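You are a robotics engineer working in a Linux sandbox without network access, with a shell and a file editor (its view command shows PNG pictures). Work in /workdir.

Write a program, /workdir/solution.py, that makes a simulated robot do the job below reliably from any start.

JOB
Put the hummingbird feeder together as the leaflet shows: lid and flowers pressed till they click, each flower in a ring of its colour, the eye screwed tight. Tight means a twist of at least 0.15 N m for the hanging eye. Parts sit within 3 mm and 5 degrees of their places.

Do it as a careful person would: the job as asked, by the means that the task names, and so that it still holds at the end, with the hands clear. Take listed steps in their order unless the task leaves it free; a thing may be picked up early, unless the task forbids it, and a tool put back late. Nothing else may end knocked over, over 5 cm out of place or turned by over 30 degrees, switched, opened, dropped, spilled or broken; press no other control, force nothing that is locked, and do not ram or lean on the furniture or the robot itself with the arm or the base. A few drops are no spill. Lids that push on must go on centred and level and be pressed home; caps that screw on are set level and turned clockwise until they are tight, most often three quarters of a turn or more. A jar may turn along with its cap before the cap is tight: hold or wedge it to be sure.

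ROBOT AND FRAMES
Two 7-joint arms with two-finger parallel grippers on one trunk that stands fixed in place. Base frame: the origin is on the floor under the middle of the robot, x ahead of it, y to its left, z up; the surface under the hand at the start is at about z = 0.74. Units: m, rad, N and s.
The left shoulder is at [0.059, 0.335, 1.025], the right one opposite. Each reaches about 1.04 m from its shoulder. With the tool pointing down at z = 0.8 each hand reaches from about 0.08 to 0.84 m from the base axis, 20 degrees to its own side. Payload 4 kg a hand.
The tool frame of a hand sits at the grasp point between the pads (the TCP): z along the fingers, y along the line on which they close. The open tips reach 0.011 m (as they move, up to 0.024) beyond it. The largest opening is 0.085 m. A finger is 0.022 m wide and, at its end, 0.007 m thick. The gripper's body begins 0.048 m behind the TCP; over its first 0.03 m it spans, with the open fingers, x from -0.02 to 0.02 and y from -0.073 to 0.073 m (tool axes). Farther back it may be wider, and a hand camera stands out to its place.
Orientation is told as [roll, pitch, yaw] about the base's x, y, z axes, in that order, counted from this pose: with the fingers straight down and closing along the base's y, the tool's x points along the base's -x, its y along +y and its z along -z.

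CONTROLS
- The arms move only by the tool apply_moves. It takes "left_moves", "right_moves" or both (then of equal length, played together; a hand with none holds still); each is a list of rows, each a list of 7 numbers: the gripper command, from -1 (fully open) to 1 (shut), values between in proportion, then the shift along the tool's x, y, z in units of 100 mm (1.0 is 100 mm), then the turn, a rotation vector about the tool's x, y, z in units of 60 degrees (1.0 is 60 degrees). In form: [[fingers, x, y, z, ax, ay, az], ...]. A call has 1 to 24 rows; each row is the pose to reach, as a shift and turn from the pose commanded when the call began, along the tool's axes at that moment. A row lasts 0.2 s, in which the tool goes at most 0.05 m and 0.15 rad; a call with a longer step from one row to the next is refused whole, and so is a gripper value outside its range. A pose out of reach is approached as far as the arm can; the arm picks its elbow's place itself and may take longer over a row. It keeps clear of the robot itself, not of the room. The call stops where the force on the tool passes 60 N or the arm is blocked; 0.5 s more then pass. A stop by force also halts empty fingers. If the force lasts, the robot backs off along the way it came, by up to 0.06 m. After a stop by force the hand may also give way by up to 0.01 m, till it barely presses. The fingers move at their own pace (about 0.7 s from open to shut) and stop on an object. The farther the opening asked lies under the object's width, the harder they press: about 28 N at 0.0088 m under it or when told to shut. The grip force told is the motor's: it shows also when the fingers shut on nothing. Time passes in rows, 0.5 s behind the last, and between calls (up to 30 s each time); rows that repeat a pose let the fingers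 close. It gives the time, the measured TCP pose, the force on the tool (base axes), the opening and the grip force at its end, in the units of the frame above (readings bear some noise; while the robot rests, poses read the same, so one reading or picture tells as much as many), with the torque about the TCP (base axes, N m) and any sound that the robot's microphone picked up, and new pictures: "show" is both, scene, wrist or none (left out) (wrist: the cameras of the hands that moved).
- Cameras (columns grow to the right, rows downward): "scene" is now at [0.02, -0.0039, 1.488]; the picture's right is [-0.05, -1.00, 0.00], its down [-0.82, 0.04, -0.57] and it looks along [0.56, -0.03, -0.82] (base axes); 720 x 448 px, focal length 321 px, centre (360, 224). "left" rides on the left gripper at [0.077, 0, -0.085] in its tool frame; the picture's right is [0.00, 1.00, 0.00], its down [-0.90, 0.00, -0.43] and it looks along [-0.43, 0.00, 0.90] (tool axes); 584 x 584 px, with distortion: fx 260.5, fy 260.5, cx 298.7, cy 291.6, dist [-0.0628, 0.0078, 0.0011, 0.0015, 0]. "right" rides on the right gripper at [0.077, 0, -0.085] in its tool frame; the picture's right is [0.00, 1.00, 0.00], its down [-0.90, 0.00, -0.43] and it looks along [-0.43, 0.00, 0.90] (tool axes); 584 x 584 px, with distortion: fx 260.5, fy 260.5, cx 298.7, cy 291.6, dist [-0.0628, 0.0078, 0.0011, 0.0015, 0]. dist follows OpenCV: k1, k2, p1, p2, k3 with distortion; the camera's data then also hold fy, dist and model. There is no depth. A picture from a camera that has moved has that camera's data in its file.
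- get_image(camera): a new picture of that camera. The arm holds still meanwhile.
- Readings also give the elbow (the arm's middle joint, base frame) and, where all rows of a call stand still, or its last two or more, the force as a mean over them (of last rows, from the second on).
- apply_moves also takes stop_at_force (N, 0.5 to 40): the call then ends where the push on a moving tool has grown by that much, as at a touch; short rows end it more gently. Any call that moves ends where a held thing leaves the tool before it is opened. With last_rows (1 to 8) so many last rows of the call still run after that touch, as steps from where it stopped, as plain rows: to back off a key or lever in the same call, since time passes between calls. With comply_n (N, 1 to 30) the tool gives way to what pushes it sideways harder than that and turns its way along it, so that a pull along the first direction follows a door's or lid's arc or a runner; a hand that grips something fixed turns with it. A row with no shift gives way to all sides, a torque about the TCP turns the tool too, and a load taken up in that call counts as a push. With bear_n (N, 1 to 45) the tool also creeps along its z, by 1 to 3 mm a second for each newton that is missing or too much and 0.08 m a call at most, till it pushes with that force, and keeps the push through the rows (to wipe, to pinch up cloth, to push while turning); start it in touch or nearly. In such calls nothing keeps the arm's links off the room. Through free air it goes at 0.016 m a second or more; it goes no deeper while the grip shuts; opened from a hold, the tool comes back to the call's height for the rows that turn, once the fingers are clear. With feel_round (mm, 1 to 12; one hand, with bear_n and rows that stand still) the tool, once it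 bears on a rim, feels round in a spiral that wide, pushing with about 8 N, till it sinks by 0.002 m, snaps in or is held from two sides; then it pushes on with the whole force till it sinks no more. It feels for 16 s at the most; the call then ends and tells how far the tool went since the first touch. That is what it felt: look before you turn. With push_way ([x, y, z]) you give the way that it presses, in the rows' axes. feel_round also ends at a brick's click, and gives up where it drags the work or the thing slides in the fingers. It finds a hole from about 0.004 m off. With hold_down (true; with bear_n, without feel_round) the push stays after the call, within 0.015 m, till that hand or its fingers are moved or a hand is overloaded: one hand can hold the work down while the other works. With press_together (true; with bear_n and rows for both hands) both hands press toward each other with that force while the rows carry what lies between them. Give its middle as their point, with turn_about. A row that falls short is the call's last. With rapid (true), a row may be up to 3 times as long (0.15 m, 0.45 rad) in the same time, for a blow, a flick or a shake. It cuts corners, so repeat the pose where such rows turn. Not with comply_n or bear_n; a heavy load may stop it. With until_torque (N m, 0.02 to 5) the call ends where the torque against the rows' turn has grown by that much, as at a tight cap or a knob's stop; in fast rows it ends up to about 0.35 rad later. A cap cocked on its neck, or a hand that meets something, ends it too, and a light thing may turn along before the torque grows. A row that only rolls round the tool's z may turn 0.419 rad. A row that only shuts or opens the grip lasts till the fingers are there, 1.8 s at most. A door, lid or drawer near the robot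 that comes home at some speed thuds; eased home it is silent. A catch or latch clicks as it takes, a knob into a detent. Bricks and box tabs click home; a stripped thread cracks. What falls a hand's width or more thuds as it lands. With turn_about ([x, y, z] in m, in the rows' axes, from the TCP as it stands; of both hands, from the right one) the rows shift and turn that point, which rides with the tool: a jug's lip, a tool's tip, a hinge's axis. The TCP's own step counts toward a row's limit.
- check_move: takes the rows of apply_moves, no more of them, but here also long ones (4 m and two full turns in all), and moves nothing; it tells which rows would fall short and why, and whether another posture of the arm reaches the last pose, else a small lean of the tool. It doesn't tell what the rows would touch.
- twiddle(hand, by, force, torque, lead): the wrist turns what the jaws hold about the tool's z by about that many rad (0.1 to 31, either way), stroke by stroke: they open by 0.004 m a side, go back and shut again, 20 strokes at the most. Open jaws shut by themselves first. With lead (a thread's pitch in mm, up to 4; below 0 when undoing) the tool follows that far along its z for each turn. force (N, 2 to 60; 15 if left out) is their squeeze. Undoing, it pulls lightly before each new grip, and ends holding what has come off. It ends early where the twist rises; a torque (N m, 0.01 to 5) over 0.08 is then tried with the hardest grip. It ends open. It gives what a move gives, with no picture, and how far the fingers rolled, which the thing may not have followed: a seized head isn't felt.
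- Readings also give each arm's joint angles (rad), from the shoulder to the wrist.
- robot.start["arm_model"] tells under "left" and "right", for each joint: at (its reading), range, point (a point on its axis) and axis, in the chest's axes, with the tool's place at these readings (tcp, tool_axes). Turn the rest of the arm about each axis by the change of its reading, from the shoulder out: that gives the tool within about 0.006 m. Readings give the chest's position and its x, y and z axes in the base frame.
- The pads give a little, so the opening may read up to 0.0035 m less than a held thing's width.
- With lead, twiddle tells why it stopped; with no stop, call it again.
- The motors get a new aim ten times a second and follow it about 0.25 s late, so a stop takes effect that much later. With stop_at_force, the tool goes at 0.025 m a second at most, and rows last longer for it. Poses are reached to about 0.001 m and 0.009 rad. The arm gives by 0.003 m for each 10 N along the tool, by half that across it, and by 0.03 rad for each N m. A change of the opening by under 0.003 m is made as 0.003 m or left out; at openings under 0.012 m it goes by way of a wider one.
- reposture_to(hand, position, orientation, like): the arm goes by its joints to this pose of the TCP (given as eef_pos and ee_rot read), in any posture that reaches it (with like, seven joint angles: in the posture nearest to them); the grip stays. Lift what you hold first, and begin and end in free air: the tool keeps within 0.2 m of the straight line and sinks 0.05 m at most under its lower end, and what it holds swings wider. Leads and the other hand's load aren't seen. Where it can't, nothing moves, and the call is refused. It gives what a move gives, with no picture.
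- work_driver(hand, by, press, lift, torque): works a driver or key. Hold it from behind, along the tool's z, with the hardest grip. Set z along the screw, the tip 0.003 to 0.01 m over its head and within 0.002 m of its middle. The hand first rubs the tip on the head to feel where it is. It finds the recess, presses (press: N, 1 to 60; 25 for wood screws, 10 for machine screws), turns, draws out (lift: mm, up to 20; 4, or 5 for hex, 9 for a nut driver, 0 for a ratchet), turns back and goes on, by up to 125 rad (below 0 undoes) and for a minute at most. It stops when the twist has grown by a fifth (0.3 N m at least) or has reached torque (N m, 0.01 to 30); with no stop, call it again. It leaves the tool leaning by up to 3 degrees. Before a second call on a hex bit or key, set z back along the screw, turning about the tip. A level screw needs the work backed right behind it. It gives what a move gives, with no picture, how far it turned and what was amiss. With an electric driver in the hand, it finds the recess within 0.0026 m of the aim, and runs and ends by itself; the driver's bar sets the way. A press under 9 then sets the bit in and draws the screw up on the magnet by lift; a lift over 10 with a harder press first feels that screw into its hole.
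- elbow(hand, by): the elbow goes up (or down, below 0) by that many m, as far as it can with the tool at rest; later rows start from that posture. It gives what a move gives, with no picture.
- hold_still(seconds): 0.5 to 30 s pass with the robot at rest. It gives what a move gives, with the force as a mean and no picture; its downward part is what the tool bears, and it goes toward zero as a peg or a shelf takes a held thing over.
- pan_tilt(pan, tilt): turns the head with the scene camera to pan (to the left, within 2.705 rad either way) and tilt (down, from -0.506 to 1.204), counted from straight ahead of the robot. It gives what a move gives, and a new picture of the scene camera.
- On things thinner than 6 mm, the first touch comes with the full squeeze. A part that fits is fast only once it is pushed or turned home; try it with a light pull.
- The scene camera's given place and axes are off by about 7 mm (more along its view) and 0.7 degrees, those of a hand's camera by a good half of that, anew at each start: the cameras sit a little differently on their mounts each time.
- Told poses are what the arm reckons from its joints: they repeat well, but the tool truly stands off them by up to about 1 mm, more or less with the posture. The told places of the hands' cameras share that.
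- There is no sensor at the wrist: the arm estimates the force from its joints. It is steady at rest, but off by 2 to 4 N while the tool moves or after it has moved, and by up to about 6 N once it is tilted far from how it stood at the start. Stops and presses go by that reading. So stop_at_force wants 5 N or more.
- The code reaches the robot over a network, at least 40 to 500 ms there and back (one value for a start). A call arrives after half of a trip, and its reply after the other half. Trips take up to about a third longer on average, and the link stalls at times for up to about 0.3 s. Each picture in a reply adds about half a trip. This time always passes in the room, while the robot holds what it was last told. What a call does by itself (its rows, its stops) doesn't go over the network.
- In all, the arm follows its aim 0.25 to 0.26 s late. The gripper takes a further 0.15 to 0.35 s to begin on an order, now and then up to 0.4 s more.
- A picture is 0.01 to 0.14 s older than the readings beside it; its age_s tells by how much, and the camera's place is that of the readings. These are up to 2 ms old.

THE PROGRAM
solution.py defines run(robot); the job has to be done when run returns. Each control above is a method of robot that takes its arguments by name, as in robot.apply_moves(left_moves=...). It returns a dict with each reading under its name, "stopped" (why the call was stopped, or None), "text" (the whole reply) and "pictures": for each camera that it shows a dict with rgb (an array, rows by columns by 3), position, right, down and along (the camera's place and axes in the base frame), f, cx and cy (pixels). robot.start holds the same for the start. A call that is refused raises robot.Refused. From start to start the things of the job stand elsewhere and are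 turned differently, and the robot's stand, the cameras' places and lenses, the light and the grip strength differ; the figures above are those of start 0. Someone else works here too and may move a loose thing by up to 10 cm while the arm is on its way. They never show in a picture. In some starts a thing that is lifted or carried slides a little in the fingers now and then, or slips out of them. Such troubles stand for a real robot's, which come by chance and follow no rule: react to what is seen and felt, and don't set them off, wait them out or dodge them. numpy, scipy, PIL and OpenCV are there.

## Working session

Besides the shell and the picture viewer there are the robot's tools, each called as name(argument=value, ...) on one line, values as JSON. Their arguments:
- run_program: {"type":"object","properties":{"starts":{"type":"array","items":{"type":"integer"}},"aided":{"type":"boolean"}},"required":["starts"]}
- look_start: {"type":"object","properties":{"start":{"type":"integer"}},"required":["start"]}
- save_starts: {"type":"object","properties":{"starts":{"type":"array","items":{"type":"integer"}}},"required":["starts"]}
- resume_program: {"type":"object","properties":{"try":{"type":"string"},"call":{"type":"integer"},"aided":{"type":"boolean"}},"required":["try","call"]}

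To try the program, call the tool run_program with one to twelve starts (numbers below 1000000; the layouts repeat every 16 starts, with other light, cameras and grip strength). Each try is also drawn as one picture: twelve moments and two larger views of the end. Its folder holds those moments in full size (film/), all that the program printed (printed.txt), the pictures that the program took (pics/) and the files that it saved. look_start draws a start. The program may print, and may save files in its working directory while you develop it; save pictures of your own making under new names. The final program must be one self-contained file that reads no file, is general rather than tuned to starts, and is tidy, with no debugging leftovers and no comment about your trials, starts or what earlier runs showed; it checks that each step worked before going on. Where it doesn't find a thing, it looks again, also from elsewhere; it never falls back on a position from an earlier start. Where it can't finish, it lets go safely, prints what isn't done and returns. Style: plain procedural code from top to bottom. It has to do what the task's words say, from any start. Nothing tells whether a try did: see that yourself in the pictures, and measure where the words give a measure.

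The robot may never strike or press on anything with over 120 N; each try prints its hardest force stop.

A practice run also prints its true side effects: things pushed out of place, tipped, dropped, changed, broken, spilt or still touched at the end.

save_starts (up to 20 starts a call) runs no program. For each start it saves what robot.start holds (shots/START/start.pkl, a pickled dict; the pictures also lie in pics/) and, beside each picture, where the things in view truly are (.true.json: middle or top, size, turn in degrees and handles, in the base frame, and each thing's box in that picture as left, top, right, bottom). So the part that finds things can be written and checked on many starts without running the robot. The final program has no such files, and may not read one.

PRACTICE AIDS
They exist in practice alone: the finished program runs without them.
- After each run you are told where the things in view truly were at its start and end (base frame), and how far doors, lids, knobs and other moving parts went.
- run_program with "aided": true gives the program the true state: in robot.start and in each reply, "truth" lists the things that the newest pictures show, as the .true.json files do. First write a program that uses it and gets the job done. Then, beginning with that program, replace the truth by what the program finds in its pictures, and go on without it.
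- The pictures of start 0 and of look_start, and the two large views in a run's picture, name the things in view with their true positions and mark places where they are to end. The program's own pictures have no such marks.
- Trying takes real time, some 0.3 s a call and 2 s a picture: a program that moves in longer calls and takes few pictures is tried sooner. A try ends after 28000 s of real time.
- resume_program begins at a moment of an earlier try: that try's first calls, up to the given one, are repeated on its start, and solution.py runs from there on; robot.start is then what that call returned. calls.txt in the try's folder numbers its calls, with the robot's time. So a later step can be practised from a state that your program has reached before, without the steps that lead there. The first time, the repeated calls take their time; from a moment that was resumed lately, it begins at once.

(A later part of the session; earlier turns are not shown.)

```bash
cd /workdir; for s in 3 5; do echo "=========== $s"; grep -v "match " runs/031_start$s/printed.txt | cut -c1-210; done
```

```text
=========== 3
== #0 t=0 lid
  survey [('dish', 0.5, 0.13), ('lid', 0.41, 0.31), ('perch', 0.46, -0.17), ('eye', 0.72, -0.28), ('yellow flower', 0.6, -0.4), ('yellow flower', 0.6, -0.46), ('moat', 0.67, -0.2), ('yellow flower', 0.63, 0.14)
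  mount left [ 3.4  3.6 -8.3] [ 2.   1.2 -5.2]
   dish at [0.5065 0.1182 0.8   ] tilt 0 turn 0.0 | err [-1.5 -0.8  0. ] true tilt 0 yaw -80.0
  examine True dish at [0.5065 0.1182 0.8   ] tilt 0 turn 0.0 | err [-1.5 -0.8  0. ] true tilt 0 yaw -80.0
  examine True lid at [0.4054 0.3116 0.7524] tilt 0 turn 104.1 | err [-2.6 -0.4  0.4] true tilt 0 yaw -16.0
  pick left b73 l38
  again lid at [0.4058 0.311  0.7524] tilt 0 turn 104.1 | err [-2.2 -1.   0.4] true tilt 0 yaw -16.0
  width 0.0281
  held lid at [ 0.3458 -0.0409  0.8933] tilt 0 turn 74.7 | err [-2.2 -0.9  0.3] true tilt 0 yaw -45.0 moved [-0.2  0.4  0. ]
   dish at [0.5091 0.1196 0.8   ] tilt 0 turn 0.0 | err [1.1 0.6 0. ] true tilt 0 yaw -80.0
  aim left b44 l38 dish at [0.5065 0.1182 0.8   ] tilt 0 turn 0.0 | err [-1.5 -0.8  0. ] true tilt 0 yaw -80.0
    #84 189.5 apply l p [0.4993, 0.1098, 0.8065] F [-0.8, 0.2, 1.4] w 0.0281 25.9 {'stop_at_force': 7} stopped in row 23 (left hand): FORCE 
  thread above 1.8
    #85 191.2 apply l p [0.4989, 0.1097, 0.8017] F [-2.6, -0.2, 1.2] w 0.0281 25.9 {'stop_at_force': 20} stopped in row 5 (left hand): FORCE {'heard': 'snap'}
    #86 192.8 apply l p [0.4996, 0.1098, 0.8015] F [-1.4, -0.3, 1.5] w 0.0281 26.1 {'stop_at_force': 20} stopped in row 4 (left hand): FORCE 
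The lid is in place.
== #95 t=214 yellow flower
  mount right [ 2.1 -5.5 -3.8] [-1.8 -3.5  2. ]
  examine True yellow flower at [0.6252 0.1366 0.7553] tilt 0 turn 0.0 | err [-1.8 -0.4  3.3] true tilt 0 yaw 81.0
  pick left b-75 l20
  again yellow flower at [0.6258 0.136  0.7553] tilt 0 turn 0.0 | err [-1.2 -1.   3.3] true tilt 0 yaw 81.0
  width 0.026
  held yellow flower at [0.4479 0.0831 0.8917] tilt 0 turn 105.9 | err [-2.1  0.1  3.7] true tilt 1 yaw -173.0 moved [-2.5 -1.5  0. ]
  aim left b30 l20 lid at [0.5069 0.1185 0.778 ] tilt 0 turn -44.3 | err [-2.1  0.5  0. ] true tilt 0 yaw -44.0
    #158 340.3 apply l p [0.4567, 0.1038, 0.8099] F [-1.3, 0.0, 2.7] w 0.026 25.4 {'stop_at_force': 7} stopped in row 6 (left hand): FORCE 
    #159 341.4 apply l p [0.4567, 0.1035, 0.8099] F [-0.9, 0.5, 3.3] w 0.026 25.8 {'stop_at_force': 7} stopped in row 3 (left hand): FORCE 
  thread above 4.5
    #160 342.8 apply l p [0.4561, 0.1031, 0.8082] F [-1.5, 1.0, 1.7] w 0.026 25.4 {'stop_at_force': 18} stopped in row 4 (left hand): FORCE {'heard': 'snap'}
    #161 344.1 apply l p [0.4565, 0.1031, 0.8077] F [-0.7, 1.4, -0.8] w 0.026 25.5 {'stop_at_force': 18} stopped in row 4 (left hand): FORCE 
     round 2 yellow flower at [0.4588 0.1043 0.7779] tilt 0 turn 105.8 | err [-1.2  0.3  0.9] true tilt 0 yaw -173.0
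The yellow flower is in place.
== #170 t=364 yellow flower
  examine True yellow flower at [0.6796 0.0086 0.7525] tilt 0 turn 0.0 | err [-2.4  0.6  0.5] true tilt 0 yaw -43.0
  pick left b15 l38
  again yellow flower at [0.6797 0.0078 0.7525] tilt 0 turn 0.0 | err [-2.3 -0.2  0.5] true tilt 0 yaw -43.0
  width 0.0255
      REFUSED reposture_to it found no way there; nothing moved {'position': [0.51, 0.23, 1.0], 'like': [-0.73, 0.56, -0.8, 1.66, -0.33, 1.09, 1.72]} [0.431, 0.771, -0.597, 1.21, 1.133, 1.161, -1.527]
  held yellow flower at [0.5679 0.2037 0.8928] tilt 0 turn -104.1 | err [-1.1 -0.3 -0.2] true tilt 1 yaw -147.0 moved [ 0.  -1.6  0. ]
  aim left b-89 l38 lid at [0.5064 0.1175 0.778 ] tilt 0 turn -44.1 | err [-2.6 -0.5  0. ] true tilt 0 yaw -44.0
    #197 420.7 apply l p [0.5187, 0.1781, 0.8054] F [-0.8, -0.2, 3.2] w 0.0255 25.3 {'stop_at_force': 7} stopped in row 6 (left hand): FORCE 
  thread above 0.9
    #198 422.1 apply l p [0.5191, 0.1788, 0.8032] F [-0.2, 0.8, 0.8] w 0.0255 25.6 {'stop_at_force': 18} stopped in row 4 (left hand): FORCE {'heard': 'snap'}
    #199 423.4 apply l p [0.5192, 0.1791, 0.8031] F [-1.1, 0.9, 1.7] w 0.0255 25.6 {'stop_at_force': 18} stopped in row 4 (left hand): FORCE 
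     round 2 yellow flower at [0.519  0.167  0.7786] tilt 0 turn -104.4 | err [-2.   0.   1.6] true tilt 0 yaw -147.0
The yellow flower is in place.
== #208 t=434 yellow flower
  examine True yellow flower at [0.6248 0.2797 0.7558] tilt 0 turn 0.0 | err [-2.2 -1.3  3.8] true tilt 0 yaw -79.0
  pick left b0 l0
  again yellow flower at [0.6261 0.2801 0.7558] tilt 0 turn 0.0 | err [-0.9 -0.9  3.8] true tilt 0 yaw -79.0
  width 0.0255
  held yellow flower at [0.4513 0.172  0.8941] tilt 0 turn -44.7 | err [-0.7 -0.   3.1] true tilt 0 yaw -124.0 moved [ 0.  -0.9  0. ]
  aim left b-44 l0 lid at [0.5066 0.1189 0.778 ] tilt 0 turn -44.3 | err [-2.4 -0.1  0. ] true tilt 0 yaw -44.0
    #237 488.3 apply l p [0.5427, 0.0844, 0.807] F [0.4, -0.4, 1.6] w 0.0255 26.0 {'stop_at_force': 7} stopped in row 5 (left hand): FORCE 
    #238 489.5 apply l p [0.5426, 0.0845, 0.807] F [0.5, -0.3, 1.7] w 0.0255 25.6 {'stop_at_force': 7} stopped in row 3 (left hand): FORCE 
  thread above 4.4
    #239 490.9 apply l p [0.5432, 0.0843, 0.8055] F [-0.6, 1.1, 2.0] w 0.0255 26.0 {'stop_at_force': 18} stopped in row 4 (left hand): FORCE {'heard': 'snap'}
    #240 492.4 apply l p [0.5435, 0.0839, 0.8052] F [-0.2, 0.3, 1.3] w 0.0255 25.9 {'stop_at_force': 18} stopped in row 5 (left hand): FORCE 
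     round 2 yellow flower at [0.5425 0.0835 0.7784] tilt 0 turn -44.2 | err [-2.5  0.5  1.4] true tilt 0 yaw -123.0
The yellow flower is in place.
== #249 t=507 white flower
  examine True white flower at [0.6337 0.0879 0.7553] tilt 0 turn 0.0 | err [-2.3 -0.1  3.3] true tilt 0 yaw -150.0
  pick left b-90 l20
  again white flower at [0.6346 0.0877 0.7553] tilt 0 turn 0.0 | err [-1.4 -0.3  3.3] true tilt 0 yaw -150.0
  width 0.0255
  held white flower at [0.4739 0.0603 0.892 ] tilt 0 turn 151.0 | err [-1.1 -0.7  3. ] true tilt 1 yaw 3.0 moved [-0.9 -0.5  0. ]
  aim left b60 l20 lid at [0.507  0.1181 0.778 ] tilt 0 turn -44.2 | err [-2.   0.1  0. ] true tilt 0 yaw -44.0
    #277 566.8 apply l p [0.4927, 0.065, 0.8097] F [-0.6, -0.7, 1.6] w 0.0255 25.3 {'stop_at_force': 7} stopped in row 5 (left hand): FORCE 
    #278 567.9 apply l p [0.4935, 0.065, 0.8095] F [-1.0, -0.7, 1.4] w 0.0255 26.1 {'stop_at_force': 7} stopped in row 3 (left hand): FORCE 
  thread above 4.1
    #279 569.5 apply l p [0.4931, 0.0648, 0.8085] F [-2.2, -0.3, 1.1] w 0.0255 25.6 {'stop_at_force': 18} stopped in row 4 (left hand): FORCE {'heard': 'snap'}
    #280 570.8 apply l p [0.4931, 0.0647, 0.8084] F [-2.2, 0.4, 1.9] w 0.0255 26.0 {'stop_at_force': 18} stopped in row 4 (left hand): FORCE 
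     round 2 white flower at [0.4944 0.0698 0.7785] tilt 0 turn 151.1 | err [-2.6  0.8  1.5] true tilt 0 yaw 3.0
The white flower is in place.
== #289 t=591 white flower
  examine True white flower at [0.7049 0.1052 0.7525] tilt 0 turn 0.0 | err [-2.1  0.2  0.5] true tilt 0 yaw -168.0
  pick left b0 l20
  again white flower at [0.7044 0.1046 0.7525] tilt 0 turn 0.0 | err [-2.6 -0.4  0.5] true tilt 0 yaw -168.0
  width 0.0255
  held white flower at [0.4738 0.1719 0.8917] tilt 0 turn -58.7 | err [-2.2  0.9 -0.3] true tilt 1 yaw 133.0 moved [ 0.5 -1.7 -0. ]
  aim left b-58 l20 lid at [0.5066 0.1183 0.778 ] tilt 0 turn -43.8 | err [-2.4  0.3  0. ] true tilt 0 yaw -44.0
    #316 637.0 apply l p [0.4677, 0.159, 0.8064] F [-1.5, 0.8, 2.7] w 0.0255 25.9 {'stop_at_force': 7} stopped in row 6 (left hand): FORCE 
  thread above 1.0
    #317 638.2 apply l p [0.4675, 0.1593, 0.8051] F [-0.7, 1.1, 1.8] w 0.0255 26.0 {'stop_at_force': 18} stopped in row 3 (left hand): FORCE {'heard': 'snap'}
    #318 639.5 apply l p [0.4677, 0.1589, 0.8048] F [-1.8, -0.2, 2.4] w 0.0255 25.8 {'stop_at_force': 18} stopped in row 3 (left hand): FORCE 
     round 2 white flower at [0.4712 0.1527 0.7792] tilt 0 turn -59.0 | err [-1.8 -0.3  2.2] true tilt 0 yaw 133.0
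The white flower is in place.
== #327 t=654 white flower
  examine True white flower at [0.7933 0.2706 0.7525] tilt 0 turn 0.0 | err [-2.7 -0.4  0.5] true tilt 0 yaw -105.0
  pick left b0 l20
  again white flower at [0.7926 0.2705 0.7525] tilt 0 turn 0.0 | err [-3.4 -0.5  0.5] true tilt 0 yaw -105.0
  width 0.0255
  held white flower at [0.5615 0.15   0.8912] tilt 0 turn -148.8 | err [-0.5 -1.   3.2] true tilt 0 yaw 110.0 moved [-1.9 -2.1 -0. ]
  aim left b-148 l20 lid at [0.5078 0.1175 0.778 ] tilt 0 turn -43.8 | err [-1.2 -0.5  0. ] true tilt 0 yaw -44.0
    #354 703.9 apply l p [0.5625, 0.1359, 0.8095] F [-0.4, 0.3, 1.6] w 0.0255 26.1 {'stop_at_force': 7} stopped in row 6 (left hand): FORCE 
    #355 705.0 apply l p [0.5627, 0.1358, 0.8095] F [-0.1, 0.1, 1.5] w 0.0255 25.9 {'stop_at_force': 7} stopped in row 3 (left hand): FORCE 
  thread above 4.2
    #356 706.4 apply l p [0.563, 0.1361, 0.808] F [-0.8, 0.6, 1.4] w 0.0255 25.3 {'stop_at_force': 18} stopped in row 4 (left hand): FORCE {'heard': 'snap'}
    #357 707.9 apply l p [0.5631, 0.1363, 0.808] F [-0.6, 0.8, 0.8] w 0.0255 25.8 {'stop_at_force': 18} stopped in row 4 (left hand): FORCE 
     round 2 white flower at [0.5556 0.1318 0.7777] tilt 0 turn -149.0 | err [-1.4 -0.2  0.7] true tilt 0 yaw 110.0
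The white flower is in place.
== #366 t=719 perch
  examine True perch at [ 0.4635 -0.1704  0.747 ] tilt 0 turn 95.9 | err [0.5 0.6 1. ] true tilt 0 yaw 65.0
  pick left b-84 l38
  again perch at [ 0.4617 -0.1706  0.747 ] tilt 0 turn 95.9 | err [-1.3  0.4  1. ] true tilt 0 yaw 65.0
  width 0.0389
  held perch at [0.433  0.0391 0.8997] tilt 0 turn -134.1 | err [-2.  -1.9  0.7] true tilt 0 yaw -165.0 moved [-1.5 -1.9  0. ]
  aim left b46 l38 lid at [0.5086 0.1178 0.778 ] tilt 0 turn -44.0 | err [-0.4 -0.2  0. ] true tilt 0 yaw -44.0
    #397 786.6 apply l p [0.504, 0.1123, 0.8171] F [-1.1, 0.0, 0.8] w 0.0389 26.3 {'stop_at_force': 7} stopped in row 4 (left hand): FORCE 
    #398 788.3 apply l p [0.5027, 0.1124, 0.8036] F [-0.4, -0.2, 1.9] w 0.0389 25.0 {'stop_at_force': 7} stopped in row 5 (left hand): FORCE 
  thread above 0.3
     round 2 perch at [0.5078 0.1187 0.785 ] tilt 0 turn -134.0 | err [-2.2 -0.3  3. ] true tilt 0 yaw -166.0
The perch is in place.
== #407 t=809 spacer
  examine True spacer at [0.6776 0.1524 0.7605] tilt 0 turn 0.0 | err [-2.4 -0.6  3.5] true tilt 0 yaw 29.0
  pick left b-75 l38
  again spacer at [0.6784 0.1534 0.7605] tilt 0 turn 0.0 | err [-1.6  0.4  3.5] true tilt 0 yaw 29.0
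  width 0.0173
      REFUSED reposture_to it found no way there; nothing moved {'position': [0.43, 0.03, 1.0], 'like': [0.66, 0.64, -0.71, 1.5, 0.95, 1.63, -2.34]} [-0.344, 0.784, -0.623, 1.203, -0.25, 1.028, 1.339]
      REFUSED reposture_to it found no way there; nothing moved {'position': [0.48, 0.0, 1.0], 'like': [0.81, 0.69, -0.39, 1.28, 0.87, 1.55, -2.13]} [-0.344, 0.784, -0.623, 1.203, -0.25, 1.028, 1.339]
      REFUSED reposture_to it found no way there; nothing moved {'position': [0.4, 0.09, 1.0], 'like': [0.7, 0.46, -0.55, 1.73, 0.83, 1.47, -2.34]} [-0.344, 0.784, -0.623, 1.203, -0.25, 1.028, 1.339]
      REFUSED reposture_to it found no way there; nothing moved {'position': [0.55, 0.01, 1.0], 'like': [0.86, 0.74, -0.12, 1.14, 0.75, 1.46, -1.92]} [-0.344, 0.784, -0.623, 1.203, -0.25, 1.028, 1.339]
  held spacer at [0.4323 0.041  0.8958] tilt 0 turn 120.6 | err [-1.7 -1.   3.8] true tilt 0 yaw 160.0 moved [-1.2 -1.4  0. ]
  aim left b45 l38 lid at [0.5082 0.1182 0.778 ] tilt 0 turn -44.0 | err [-0.8  0.2  0. ] true tilt 0 yaw -44.0
    #434 867.5 apply l p [0.502, 0.1114, 0.9053] F [-0.7, 0.1, 1.1] w 0.0168 25.7 {'stop_at_force': 7} stopped in row 3 (left hand): FORCE 
    #435 868.6 apply l p [0.5024, 0.1117, 0.9055] F [-0.4, 0.5, 1.3] w 0.0168 26.0 {'stop_at_force': 7} stopped in row 3 (left hand): FORCE 
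    #436 872.1 apply l p [0.5003, 0.1115, 0.8945] F [-0.7, -1.7, 0.8] w 0.0168 25.5 {'bear_n': 8, 'feel_round': 4} stopped in row 4 (left hand): it sank and bears again, or is held from two sides {'the left too
    #437 873.2 apply l p [0.5003, 0.1115, 0.8944] F [-1.0, -1.4, 1.0] w 0.0168 26.4 {'stop_at_force': 7} stopped in row 2 (left hand): FORCE 
  thread above 62.9
     round 2 spacer at [0.5073 0.1189 0.8103] tilt 0 turn 120.9 | err [-1.7  0.9  2.3] true tilt 0 yaw 157.0
The spacer is in place.
== #446 t=894 moat
  examine True moat at [ 0.6715 -0.1971  0.752 ] tilt 0 turn 0.0 | err [0.5 1.9 0. ] true tilt 0 yaw 154.0
  pick right b-15 l38
  again moat at [ 0.671  -0.1971  0.752 ] tilt 0 turn 0.0 | err [-0.   1.9  0. ] true tilt 0 yaw 154.0
  width 0.0559
  held moat at [0.3983 0.1177 0.9021] tilt 0 turn 16.1 | err [-0.7  0.7  0.1] true tilt 1 yaw 171.0 moved [0.1 0.5 0. ]
  aim right b1 l38 lid at [0.5086 0.1199 0.778 ] tilt 0 turn -43.6 | err [-0.4  0.9  0. ] true tilt 0 yaw -44.0
    #477 947.1 apply r p [0.5003, 0.1198, 0.8558] F [0.3, 1.4, 0.3] w 0.0559 25.8 {'stop_at_force': 7} stopped in row 11 (right hand): FORCE 
  thread above 0.6
     round 2 moat at [0.5087 0.1205 0.8381] tilt 0 turn 16.3 | err [-0.3  1.5  1.1] true tilt 0 yaw 171.0
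The moat is in place.
== #486 t=959 eye
  examine True eye at [ 0.7296 -0.2826  0.75  ] tilt 108 turn 151.6 | err [-0.4  0.4  1. ] true tilt 108 yaw 154.0
  pick right b-118 l0
  again eye at [ 0.7293 -0.2836  0.75  ] tilt 108 turn 151.6 | err [-0.7 -0.6  1. ] true tilt 108 yaw 154.0
  width 0.026
  held eye at [0.4902 0.0454 0.8941] tilt 0 turn -103.8 | err [-0.8  1.4 -0.9] true tilt 2 yaw -104.0 moved [0. 0. 0.]
  aim left b76 l0 lid at [0.5072 0.1182 0.778 ] tilt 0 turn -44.0 | err [-1.8 -0.8  0. ] true tilt 0 yaw -44.0
    #526 1034.1 apply l p [0.5073, 0.1183, 0.9081] F [-0.5, 0.4, 1.1] w 0.006 25.2 {'stop_at_force': 7} stopped in row 4 (left hand): FORCE 
    #527 1051.3 apply l p [0.5078, 0.1136, 0.9041] F [2.2, -0.1, 6.8] w 0.006 25.4 {'bear_n': 8, 'feel_round': 4}  {'the left tool went since the first touch': [0.0003, -0.0045, -0.0038]}
    #528 1052.5 apply l p [0.5081, 0.1134, 0.904] F [-0.8, -0.3, 1.3] w 0.006 24.9 {'stop_at_force': 7} stopped in row 2 (left hand): FORCE 
  thread above -0.6
    #605 1219.2 apply l p [0.5109, 0.1124, 0.8969] F [3.2, 0.1, 1.2] w 0.0069 25.6 {'until_torque': 0.45} stopped in row 8 (left hand): the torque grew by the amount asked 
     roll 3.14 [0.5109 0.1124 0.8969] [3.2, 0.1, 1.2] [-0.32, -0.23, 0.51] 0.0069 stopped in row 8 (left hand): the torque grew by the amount asked; the commanded pose is now the measured one
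    #606 1223.2 apply l p [0.5125, 0.1171, 0.8969] F [0.7, 2.5, 1.5] w 0.0 19.0 {'until_torque': 0.45} stopped in row 15 (left hand): the held thing left the tool 
     roll 2.13 [0.5125 0.1171 0.8969] [0.7, 2.5, 1.5] [0.03, -0.04, -0.05] 0.0 stopped in row 15 (left hand): the held thing left the tool; the commanded pose is now the measured one
The eye was tight after 6.2 turns.
The eye is in place.
The feeder is complete.
cpu 33.272006851 clock 1249.4 calls 616
=========== 5
== #0 t=0 lid
  survey [('dish', 0.45, 0.05), ('lid', 0.53, 0.25), ('perch', 0.56, -0.19), ('white flower', 0.77, -0.06), ('yellow flower', 0.6, -0.4), ('yellow flower', 0.6, -0.47), ('moat', 0.78, -0.24), ('white flower', 0
< truncated lines 166-179 >
...hand): FORCE {'heard': 'snap'}
    #88 212.8 apply l p [0.4455, 0.0372, 0.8046] F [1.1, -0.4, -1.5] w 0.0279 31.9 {'stop_at_force': 20} stopped in row 4 (left hand): FORCE 
The lid is in place.
== #97 t=236 yellow flower
  mount right [-0.7 -1.6  2.6] [-11.2   3.9  -3.1]
  examine True yellow flower at [0.6689 0.072  0.7525] tilt 0 turn 0.0 | err [-0.1  1.   0.5] true tilt 0 yaw 84.0
  pick left b15 l38
  again yellow flower at [0.6687 0.0719 0.7525] tilt 0 turn 0.0 | err [-0.3  0.9  0.5] true tilt 0 yaw 84.0
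  width 0.0258
  held yellow flower at [0.4812 0.1467 0.8919] tilt 0 turn -120.1 | err [-0.8  0.7 -0.1] true tilt 0 yaw -36.0 moved [-0.6 -0.3 -0. ]
  aim left b-105 l38 lid at [0.4548 0.044  0.778 ] tilt 0 turn 59.8 | err [-0.2  0.   0. ] true tilt 0 yaw -60.0
    #160 377.1 apply l p [0.4837, 0.0983, 0.8055] F [0.8, 0.0, 0.5] w 0.0258 31.9 {'stop_at_force': 7} stopped in row 6 (left hand): FORCE 
  thread above 1.0
    #161 378.7 apply l p [0.4839, 0.0988, 0.8045] F [0.2, 1.3, 0.4] w 0.0258 31.6 {'stop_at_force': 18} stopped in row 4 (left hand): FORCE {'heard': 'snap'}
    #162 380.3 apply l p [0.4837, 0.0985, 0.8043] F [-1.0, 0.0, -0.4] w 0.0258 31.6 {'stop_at_force': 18} stopped in row 4 (left hand): FORCE 
     round 2 yellow flower at [0.4806 0.0879 0.7772] tilt 0 turn -120.2 | err [-0.4  0.9  0.2] true tilt 0 yaw -36.0
The yellow flower is in place.
== #171 t=393 yellow flower
  examine True yellow flower at [0.6805 0.2335 0.7569] tilt 0 turn 0.0 | err [-0.5  0.5 -0.1] true tilt 0 yaw -92.0
  pick left b0 l20
  again yellow flower at [0.6811 0.2336 0.7569] tilt 0 turn 0.0 | err [ 0.1  0.6 -0.1] true tilt 0 yaw -92.0
  width 0.0258
  held yellow flower at [0.3908 0.0278 0.8915] tilt 0 turn 14.9 | err [-0.2  0.8  0.5] true tilt 0 yaw -77.0 moved [-0.7  0.6 -0. ]
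  aim left b14 l20 lid at [0.4553 0.0448 0.778 ] tilt 0 turn 59.9 | err [-0.7  0.8  0. ] true tilt 0 yaw -60.0
    #198 450.3 apply l p [0.4004, 0.0427, 0.8071] F [-0.1, 0.2, 2.1] w 0.0258 31.7 {'stop_at_force': 7} stopped in row 6 (left hand): FORCE 
  thread above 1.7
    #199 451.9 apply l p [0.4007, 0.0427, 0.806] F [-1.0, -0.3, 2.6] w 0.0258 31.8 {'stop_at_force': 18} stopped in row 4 (left hand): FORCE {'heard': 'snap'}
    #200 453.5 apply l p [0.401, 0.0422, 0.8059] F [-1.5, 0.1, 2.5] w 0.0258 32.2 {'stop_at_force': 18} stopped in row 3 (left hand): FORCE 
     round 2 yellow flower at [0.4054 0.0439 0.7767] tilt 0 turn 15.1 | err [-0.6  0.9 -0.3] true tilt 0 yaw -77.0
The yellow flower is in place.
== #209 t=475 yellow flower
  examine False yellow flower at [ 0.602  -0.398   0.7525] tilt 0 turn 0.0 | err [ 196.  -441.   -24.5] true tilt 0 yaw -77.0
  examine True yellow flower at [ 0.6036 -0.4736  0.7495] tilt 53 turn -132.5 | err [ 197.6 -516.6  -27.5] true tilt 0 yaw -77.0
  pick right b137 l-14
  again yellow flower at [ 0.6017 -0.4719  0.7495] tilt 53 turn -132.5 | err [ 195.7 -514.9  -27.5] true tilt 0 yaw -77.0
While fitting the yellow flower: the right hand didn't get the yellow flower.
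== #236 t=541 yellow flower
  survey [('perch', 0.56, -0.2), ('white flower', 0.76, -0.06), ('yellow flower', 0.6, -0.4), ('yellow flower', 0.61, -0.47), ('moat', 0.77, -0.24), ('white flower', 0.76, 0.14), ('white flower', 0.61, 0.09), (
  examine True yellow flower at [ 0.6036 -0.404   0.7495] tilt 53 turn -131.0 | err [ 197.6 -447.   -27.5] true tilt 0 yaw -77.0
  pick right b139 l-14
  again yellow flower at [ 0.6018 -0.402   0.7495] tilt 53 turn -131.0 | err [ 195.8 -445.   -27.5] true tilt 0 yaw -77.0
While fitting the yellow flower: the right hand didn't get the yellow flower.
== #278 t=651 yellow flower
  survey [('perch', 0.56, -0.2), ('yellow flower', 0.61, -0.41), ('yellow flower', 0.61, -0.47), ('white flower', 0.76, -0.06), ('moat', 0.77, -0.24), ('white flower', 0.76, 0.14), ('white flower', 0.61, 0.1), 
  examine True yellow flower at [ 0.6126 -0.4105  0.7495] tilt 53 turn -118.7 | err [ 206.6 -453.5  -27.5] true tilt 0 yaw -77.0
  pick right b-28 l53
  again yellow flower at [ 0.6129 -0.4114  0.7495] tilt 53 turn -118.7 | err [ 206.9 -454.4  -27.5] true tilt 0 yaw -77.0
  width 0.0252
  held yellow flower at [0.4161 0.1085 0.8943] tilt 0 turn -149.8 | err [ 10.1  65.5 117.3] true tilt 0 yaw -77.0 moved [-1.1 -2.9 -0. ]
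  aim right b-60 l0 lid at [0.4556 0.043  0.778 ] tilt 0 turn 60.0 | err [-0.4 -1.   0. ] true tilt 0 yaw -60.0
    #329 772.2 apply r p [0.4817, 0.003, 0.8101] F [-1.4, 0.9, 3.2] w 0.0252 32.3 {'stop_at_force': 7} stopped in row 5 (right hand): FORCE 
    #330 773.6 apply r p [0.4818, 0.0027, 0.81] F [-1.0, 0.0, 3.3] w 0.0252 31.9 {'stop_at_force': 7} stopped in row 3 (right hand): FORCE 
  thread above 6.8
    #331 775.5 apply r p [0.4822, 0.0029, 0.8071] F [-0.9, 1.5, 4.7] w 0.0241 31.7 {'stop_at_force': 18} stopped in row 5 (right hand): FORCE 
    #332 777.1 apply r p [0.4824, 0.0027, 0.8071] F [-1.1, 0.8, 3.0] w 0.0241 31.9 {'stop_at_force': 18} stopped in row 4 (right hand): FORCE 
    #333 779.3 apply r p [0.4824, 0.0044, 0.8043] F [-1.0, 0.7, 3.8] w 0.0235 31.0 {'stop_at_force': 28.8} stopped in row 5 (right hand): FORCE 
     round 2 yellow flower at [ 0.4827 -0.0001  0.7788] tilt 0 turn -148.9 | err [ 75.7 -43.1   1.8] true tilt 0 yaw -76.0
The yellow flower is in place.
== #343 t=804 white flower
  examine True white flower at [0.6133 0.0962 0.7525] tilt 0 turn 0.0 | err [-0.7  1.2  0.5] true tilt 0 yaw 76.0
  pick left b0 l20
  again white flower at [0.6132 0.0961 0.7525] tilt 0 turn 0.0 | err [-0.8  1.1  0.5] true tilt 0 yaw 76.0
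  width 0.0255
  held white flower at [ 0.4117 -0.0024  0.8914] tilt 0 turn 46.3 | err [-0.3  0.6  0.4] true tilt 1 yaw 123.0 moved [-0.1  1.1  0. ]
  aim left b46 l20 lid at [0.4564 0.0444 0.778 ] tilt 0 turn 61.2 | err [-0.6  0.4  0. ] true tilt 0 yaw -59.0
    #372 867.4 apply l p [0.4281, -0.0044, 0.8068] F [1.2, -0.3, 0.7] w 0.0255 31.7 {'stop_at_force': 7} stopped in row 6 (left hand): FORCE 
  thread above 1.3
    #373 869.1 apply l p [0.428, -0.0046, 0.8054] F [0.4, 0.5, 0.9] w 0.0255 31.4 {'stop_at_force': 18} stopped in row 4 (left hand): FORCE {'heard': 'snap'}
    #374 870.7 apply l p [0.4278, -0.0047, 0.8053] F [-0.9, 0.0, 0.2] w 0.0255 31.6 {'stop_at_force': 18} stopped in row 4 (left hand): FORCE 
     round 2 white flower at [0.432  0.     0.7766] tilt 0 turn 46.3 | err [-0.   1.  -0.4] true tilt 0 yaw 123.0
The white flower is in place.
== #383 t=894 white flower
  examine True white flower at [ 0.7599 -0.0663  0.7525] tilt 0 turn 0.0 | err [-0.1 -1.3  0.5] true tilt 0 yaw 25.0
  pick left b0 l38
  again white flower at [ 0.7597 -0.0647  0.7525] tilt 0 turn 0.0 | err [-0.3  0.3  0.5] true tilt 0 yaw 25.0
  width 0.0258
  held white flower at [0.4529 0.1512 0.8917] tilt 0 turn -88.6 | err [-0.1  1.2 -0.3] true tilt 1 yaw -63.0 moved [-0.4  1.5 -0. ]
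  aim left b-88 l38 lid at [0.4559 0.044  0.778 ] tilt 0 turn 61.3 | err [-0.1  1.   0. ] true tilt 0 yaw -59.0
    #414 975.2 apply l p [0.4299, 0.0956, 0.805] F [1.9, 2.0, -1.2] w 0.0258 32.0 {'stop_at_force': 7} stopped in row 6 (left hand): FORCE 
  thread above 0.1
    #415 976.8 apply l p [0.4298, 0.0966, 0.8038] F [1.4, 2.4, -0.5] w 0.0258 32.2 {'stop_at_force': 18} stopped in row 3 (left hand): FORCE {'heard': 'snap'}
    #416 978.3 apply l p [0.4302, 0.0961, 0.8039] F [0.8, 1.3, -1.1] w 0.0258 32.1 {'stop_at_force': 18} stopped in row 3 (left hand): FORCE 
     round 2 white flower at [0.4301 0.0861 0.777 ] tilt 0 turn -88.4 | err [-0.9  0.1 -0. ] true tilt 0 yaw -63.0
The white flower is in place.
== #425 t=993 white flower
  examine True white flower at [0.7578 0.1438 0.7525] tilt 0 turn 0.0 | err [-0.2  0.8  0.5] true tilt 0 yaw -109.0
  pick left b-15 l20
  again white flower at [0.7576 0.1441 0.7525] tilt 0 turn 0.0 | err [-0.4  1.1  0.5] true tilt 0 yaw -109.0
  width 0.0258
  held white flower at [0.5176 0.0624 0.8907] tilt 0 turn -148.6 | err [-0.4  1.4 -0.3] true tilt 1 yaw 102.0 moved [-0.5  0.6  0. ]
  aim left b-163 l20 lid at [0.4564 0.0437 0.778 ] tilt 0 turn 61.5 | err [-0.6  0.7  0. ] true tilt 0 yaw -58.0
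    #452 1051.0 apply l p [0.5125, 0.0459, 0.8066] F [-0.8, 0.9, 0.8] w 0.0258 31.9 {'stop_at_force': 7} stopped in row 6 (left hand): FORCE 
  thread above 1.4
    #453 1052.8 apply l p [0.5127, 0.0459, 0.8053] F [-0.6, 0.3, 1.1] w 0.0258 31.5 {'stop_at_force': 18} stopped in row 4 (left hand): FORCE {'heard': 'snap'}
    #454 1054.5 apply l p [0.5129, 0.0463, 0.8052] F [-0.4, 0.7, 0.6] w 0.0258 32.3 {'stop_at_force': 18} stopped in row 4 (left hand): FORCE 
     round 2 white flower at [0.5066 0.0452 0.7768] tilt 0 turn -148.4 | err [-0.4  0.2 -0.2] true tilt 0 yaw 102.0
The white flower is in place.
== #463 t=1068 perch
  examine True perch at [ 0.5585 -0.1997  0.747 ] tilt 0 turn 99.9 | err [-0.5 -0.7  1. ] true tilt 0 yaw 69.0
  pick left b-80 l38
  again perch at [ 0.5587 -0.1983  0.747 ] tilt 0 turn 99.9 | err [-0.3  0.7  1. ] true tilt 0 yaw 69.0
  width 0.0388
  held perch at [ 0.3662 -0.0117  0.8994] tilt 0 turn -148.3 | err [-0.8  0.3  0.4] true tilt 0 yaw -179.0 moved [-0.3  0.9  0. ]
  aim left b31 l38 lid at [0.4567 0.0439 0.778 ] tilt 0 turn 61.6 | err [-0.3  0.9  0. ] true tilt 0 yaw -58.0
    #494 1149.6 apply l p [0.4492, 0.0381, 0.814] F [0.7, 0.2, 2.1] w 0.0388 31.3 {'stop_at_force': 7} stopped in row 4 (left hand): FORCE 
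    #495 1151.1 apply l p [0.4478, 0.0385, 0.8117] F [1.7, -0.9, 0.5] w 0.0388 31.0 {'stop_at_force': 7} stopped in row 3 (left hand): FORCE 
    #496 1152.8 apply l p [0.4486, 0.037, 0.8028] F [1.6, -1.4, 0.3] w 0.0388 31.6 {'stop_at_force': 7} stopped in row 4 (left hand): FORCE 
  thread above 0.2
     round 2 perch at [0.4567 0.0433 0.7833] tilt 0 turn -148.5 | err [-0.3  0.3  1.3] true tilt 0 yaw -179.0
The perch is in place.
== #505 t=1176 spacer
  examine True spacer at [ 0.5768 -0.0161  0.7575] tilt 0 turn 0.0 | err [-0.2  0.9  0.5] true tilt 0 yaw -80.0
  pick left b-15 l20
  again spacer at [ 0.5771 -0.0164  0.7575] tilt 0 turn 0.0 | err [0.1 0.6 0.5] true tilt 0 yaw -80.0
  width 0.0167
  held spacer at [0.4008 0.0108 0.8933] tilt 0 turn 46.2 | err [-0.2 -0.2  0.3] true tilt 0 yaw -35.0 moved [-0.1  0.6  0. ]
  aim left b31 l20 lid at [0.4567 0.0437 0.778 ] tilt 0 turn 61.6 | err [-0.3  0.7  0. ] true tilt 0 yaw -59.0
    #532 1230.3 apply l p [0.4523, 0.0407, 0.8333] F [-0.3, -1.0, 0.4] w 0.0167 31.8 {'stop_at_force': 7} stopped in row 18 (left hand): FORCE 
  thread above 0.1
     round 2 spacer at [0.457  0.044  0.8104] tilt 0 turn 46.4 | err [0.  1.  2.4] true tilt 0 yaw -35.0
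The spacer is in place.
== #541 t=1252 moat
  examine True moat at [ 0.7742 -0.2434  0.752 ] tilt 0 turn 0.0 | err [ 0.2 -0.4  0. ] true tilt 0 yaw 5.0
  pick right b-15 l38
  again moat at [ 0.7741 -0.2433  0.752 ] tilt 0 turn 0.0 | err [ 0.1 -0.3  0. ] true tilt 0 yaw 5.0
    #557 1287.2 apply r p [0.7671, -0.2411, 0.7768] F [-0.9, 1.3, 0.3] w 0.0745 0.2 {'stop_at_force': 7} stopped in row 10 (right hand): FORCE 
While fitting the moat: the right hand met something beside the moat.
== #559 t=1291 moat
  survey [('moat', 0.79, -0.3), ('eye', 0.64, -0.02)]
  examine True moat at [ 0.7867 -0.2983  0.752 ] tilt 0 turn 0.0 | err [-0.3 -1.3  0. ] true tilt 0 yaw 4.0
  pick right b-15 l38
  again moat at [ 0.7867 -0.2979  0.752 ] tilt 0 turn 0.0 | err [-0.3 -0.9  0. ] true tilt 0 yaw 4.0
  width 0.0558
  held moat at [0.3498 0.0704 0.9017] tilt 0 turn 1.8 | err [-1.2  0.4  0.7] true tilt 0 yaw 5.0 moved [-2.1  0.4  0. ]
  aim right b-13 l38 lid at [0.4569 0.0425 0.778 ] tilt 0 turn 61.4 | err [-0.1 -0.5  0. ] true tilt 0 yaw -59.0
    #610 1395.3 apply r p [0.4511, 0.0449, 0.8902] F [-3.0, -0.8, 1.2] w 0.0558 31.6 {'stop_at_force': 7} stopped in row 4 (right hand): FORCE 
    #611 1396.7 apply r p [0.4519, 0.0448, 0.8905] F [-1.9, 1.0, 1.4] w 0.0558 31.3 {'stop_at_force': 7} stopped in row 3 (right hand): FORCE 
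    #612 1402.4 apply r p [0.4494, 0.0441, 0.8556] F [-2.0, 1.3, 2.3] w 0.0558 31.6 {'bear_n': 8, 'feel_round': 4} stopped in row 4 (right hand): it sank and bears again, or is held from two sides {'the right t
    #613 1403.8 apply r p [0.4495, 0.0443, 0.8556] F [-0.2, 1.2, 2.0] w 0.0558 31.9 {'stop_at_force': 7} stopped in row 2 (right hand): FORCE 
  thread above 0.7
     round 2 moat at [0.4575 0.042  0.8372] tilt 0 turn 1.9 | err [ 0.5 -1.   0.2] true tilt 0 yaw 5.0
The moat is in place.
== #622 t=1425 eye
  examine True eye at [ 0.6444 -0.0222  0.75  ] tilt 108 turn 122.5 | err [-0.6 -1.2  1. ] true tilt 108 yaw 122.0
  pick left b-147 l0
  again eye at [ 0.6436 -0.0208  0.75  ] tilt 108 turn 122.5 | err [-1.4  0.2  1. ] true tilt 108 yaw 122.0
  width 0.0258
      REFUSED reposture_to it found no way there; nothing moved {'position': [0.55, 0.06, 1.09], 'like': [-0.28, 0.56, -0.75, 1.34, -0.3, 1.14, -1.82]} [0.442, 0.819, -0.337, 0.801, 0.244, 1.559, 1.892]
      REFUSED reposture_to it found no way there; nothing moved {'position': [0.53, 0.04, 1.0], 'like': [0.55, 0.79, -0.34, 0.85, 0.24, 1.53, 2.38]} [-0.415, 0.805, -0.675, 1.651, -0.951, 0.962, 0.562]
      REFUSED reposture_to it found no way there; nothing moved {'position': [0.53, 0.04, 1.0], 'like': [0.55, 0.79, -0.34, 0.85, 0.24, 1.53, 2.38]} [-0.415, 0.805, -0.675, 1.651, -0.951, 0.962, 0.562]
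      REFUSED reposture_to it found no way there; nothing moved {'position': [0.53, 0.04, 1.0], 'like': [0.55, 0.79, -0.34, 0.85, 0.24, 1.53, 2.38]} [-0.415, 0.805, -0.675, 1.651, -0.951, 0.962, 0.562]
      REFUSED reposture_to it found no way there; nothing moved {'position': [0.53, 0.04, 1.0], 'like': [0.55, 0.79, -0.34, 0.85, 0.24, 1.53, 2.38]} [-0.415, 0.805, -0.675, 1.651, -0.951, 0.962, 0.562]
  held eye at [0.5343 0.044  0.8944] tilt 0 turn -177.8 | err [ 0.3 -0.  -2.6] true tilt 0 yaw -178.0 moved [0. 0. 0.]
  aim right b-178 l0 lid at [0.4576 0.0423 0.778 ] tilt 0 turn 61.8 | err [ 0.6 -0.7  0. ] true tilt 0 yaw -58.0
  thread above -1.6
    #675 1557.8 apply l p [0.4877, 0.0973, 0.8126] F [2.6, 1.5, -1.0] w 0.0 21.3 {'stop_at_force': 7} stopped in row 6 (left hand): FORCE 
    #753 1732.9 apply r p [0.4553, 0.044, 0.8958] F [-1.0, -0.6, 2.3] w 0.0061 30.8 {'until_torque': 0.45} stopped in row 8 (right hand): the torque grew by the amount asked 
     roll 3.14 [0.4553 0.044  0.8958] [-1.0, -0.6, 2.3] [0.01, 0.04, -0.13] 0.0061 stopped in row 8 (right hand): the torque grew by the amount asked; the commanded pose is now the measured one
    #754 1734.2 apply r p [0.4541, 0.0454, 0.8959] F [-2.0, 0.9, 2.4] w 0.0061 30.9 {'until_torque': 0.45} stopped in row 3 (right hand): the torque grew by the amount asked 
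     roll 2.24 [0.4541 0.0454 0.8959] [-2.0, 0.9, 2.4] [-0.23, 0.05, -0.21] 0.0061 stopped in row 3 (right hand): the torque grew by the amount asked; the commanded pose is now the measured one
The eye was tight after 6.1 turns.
The eye is in place.
The feeder is complete.
cpu 48.459644424 clock 1758.9 calls 764
```

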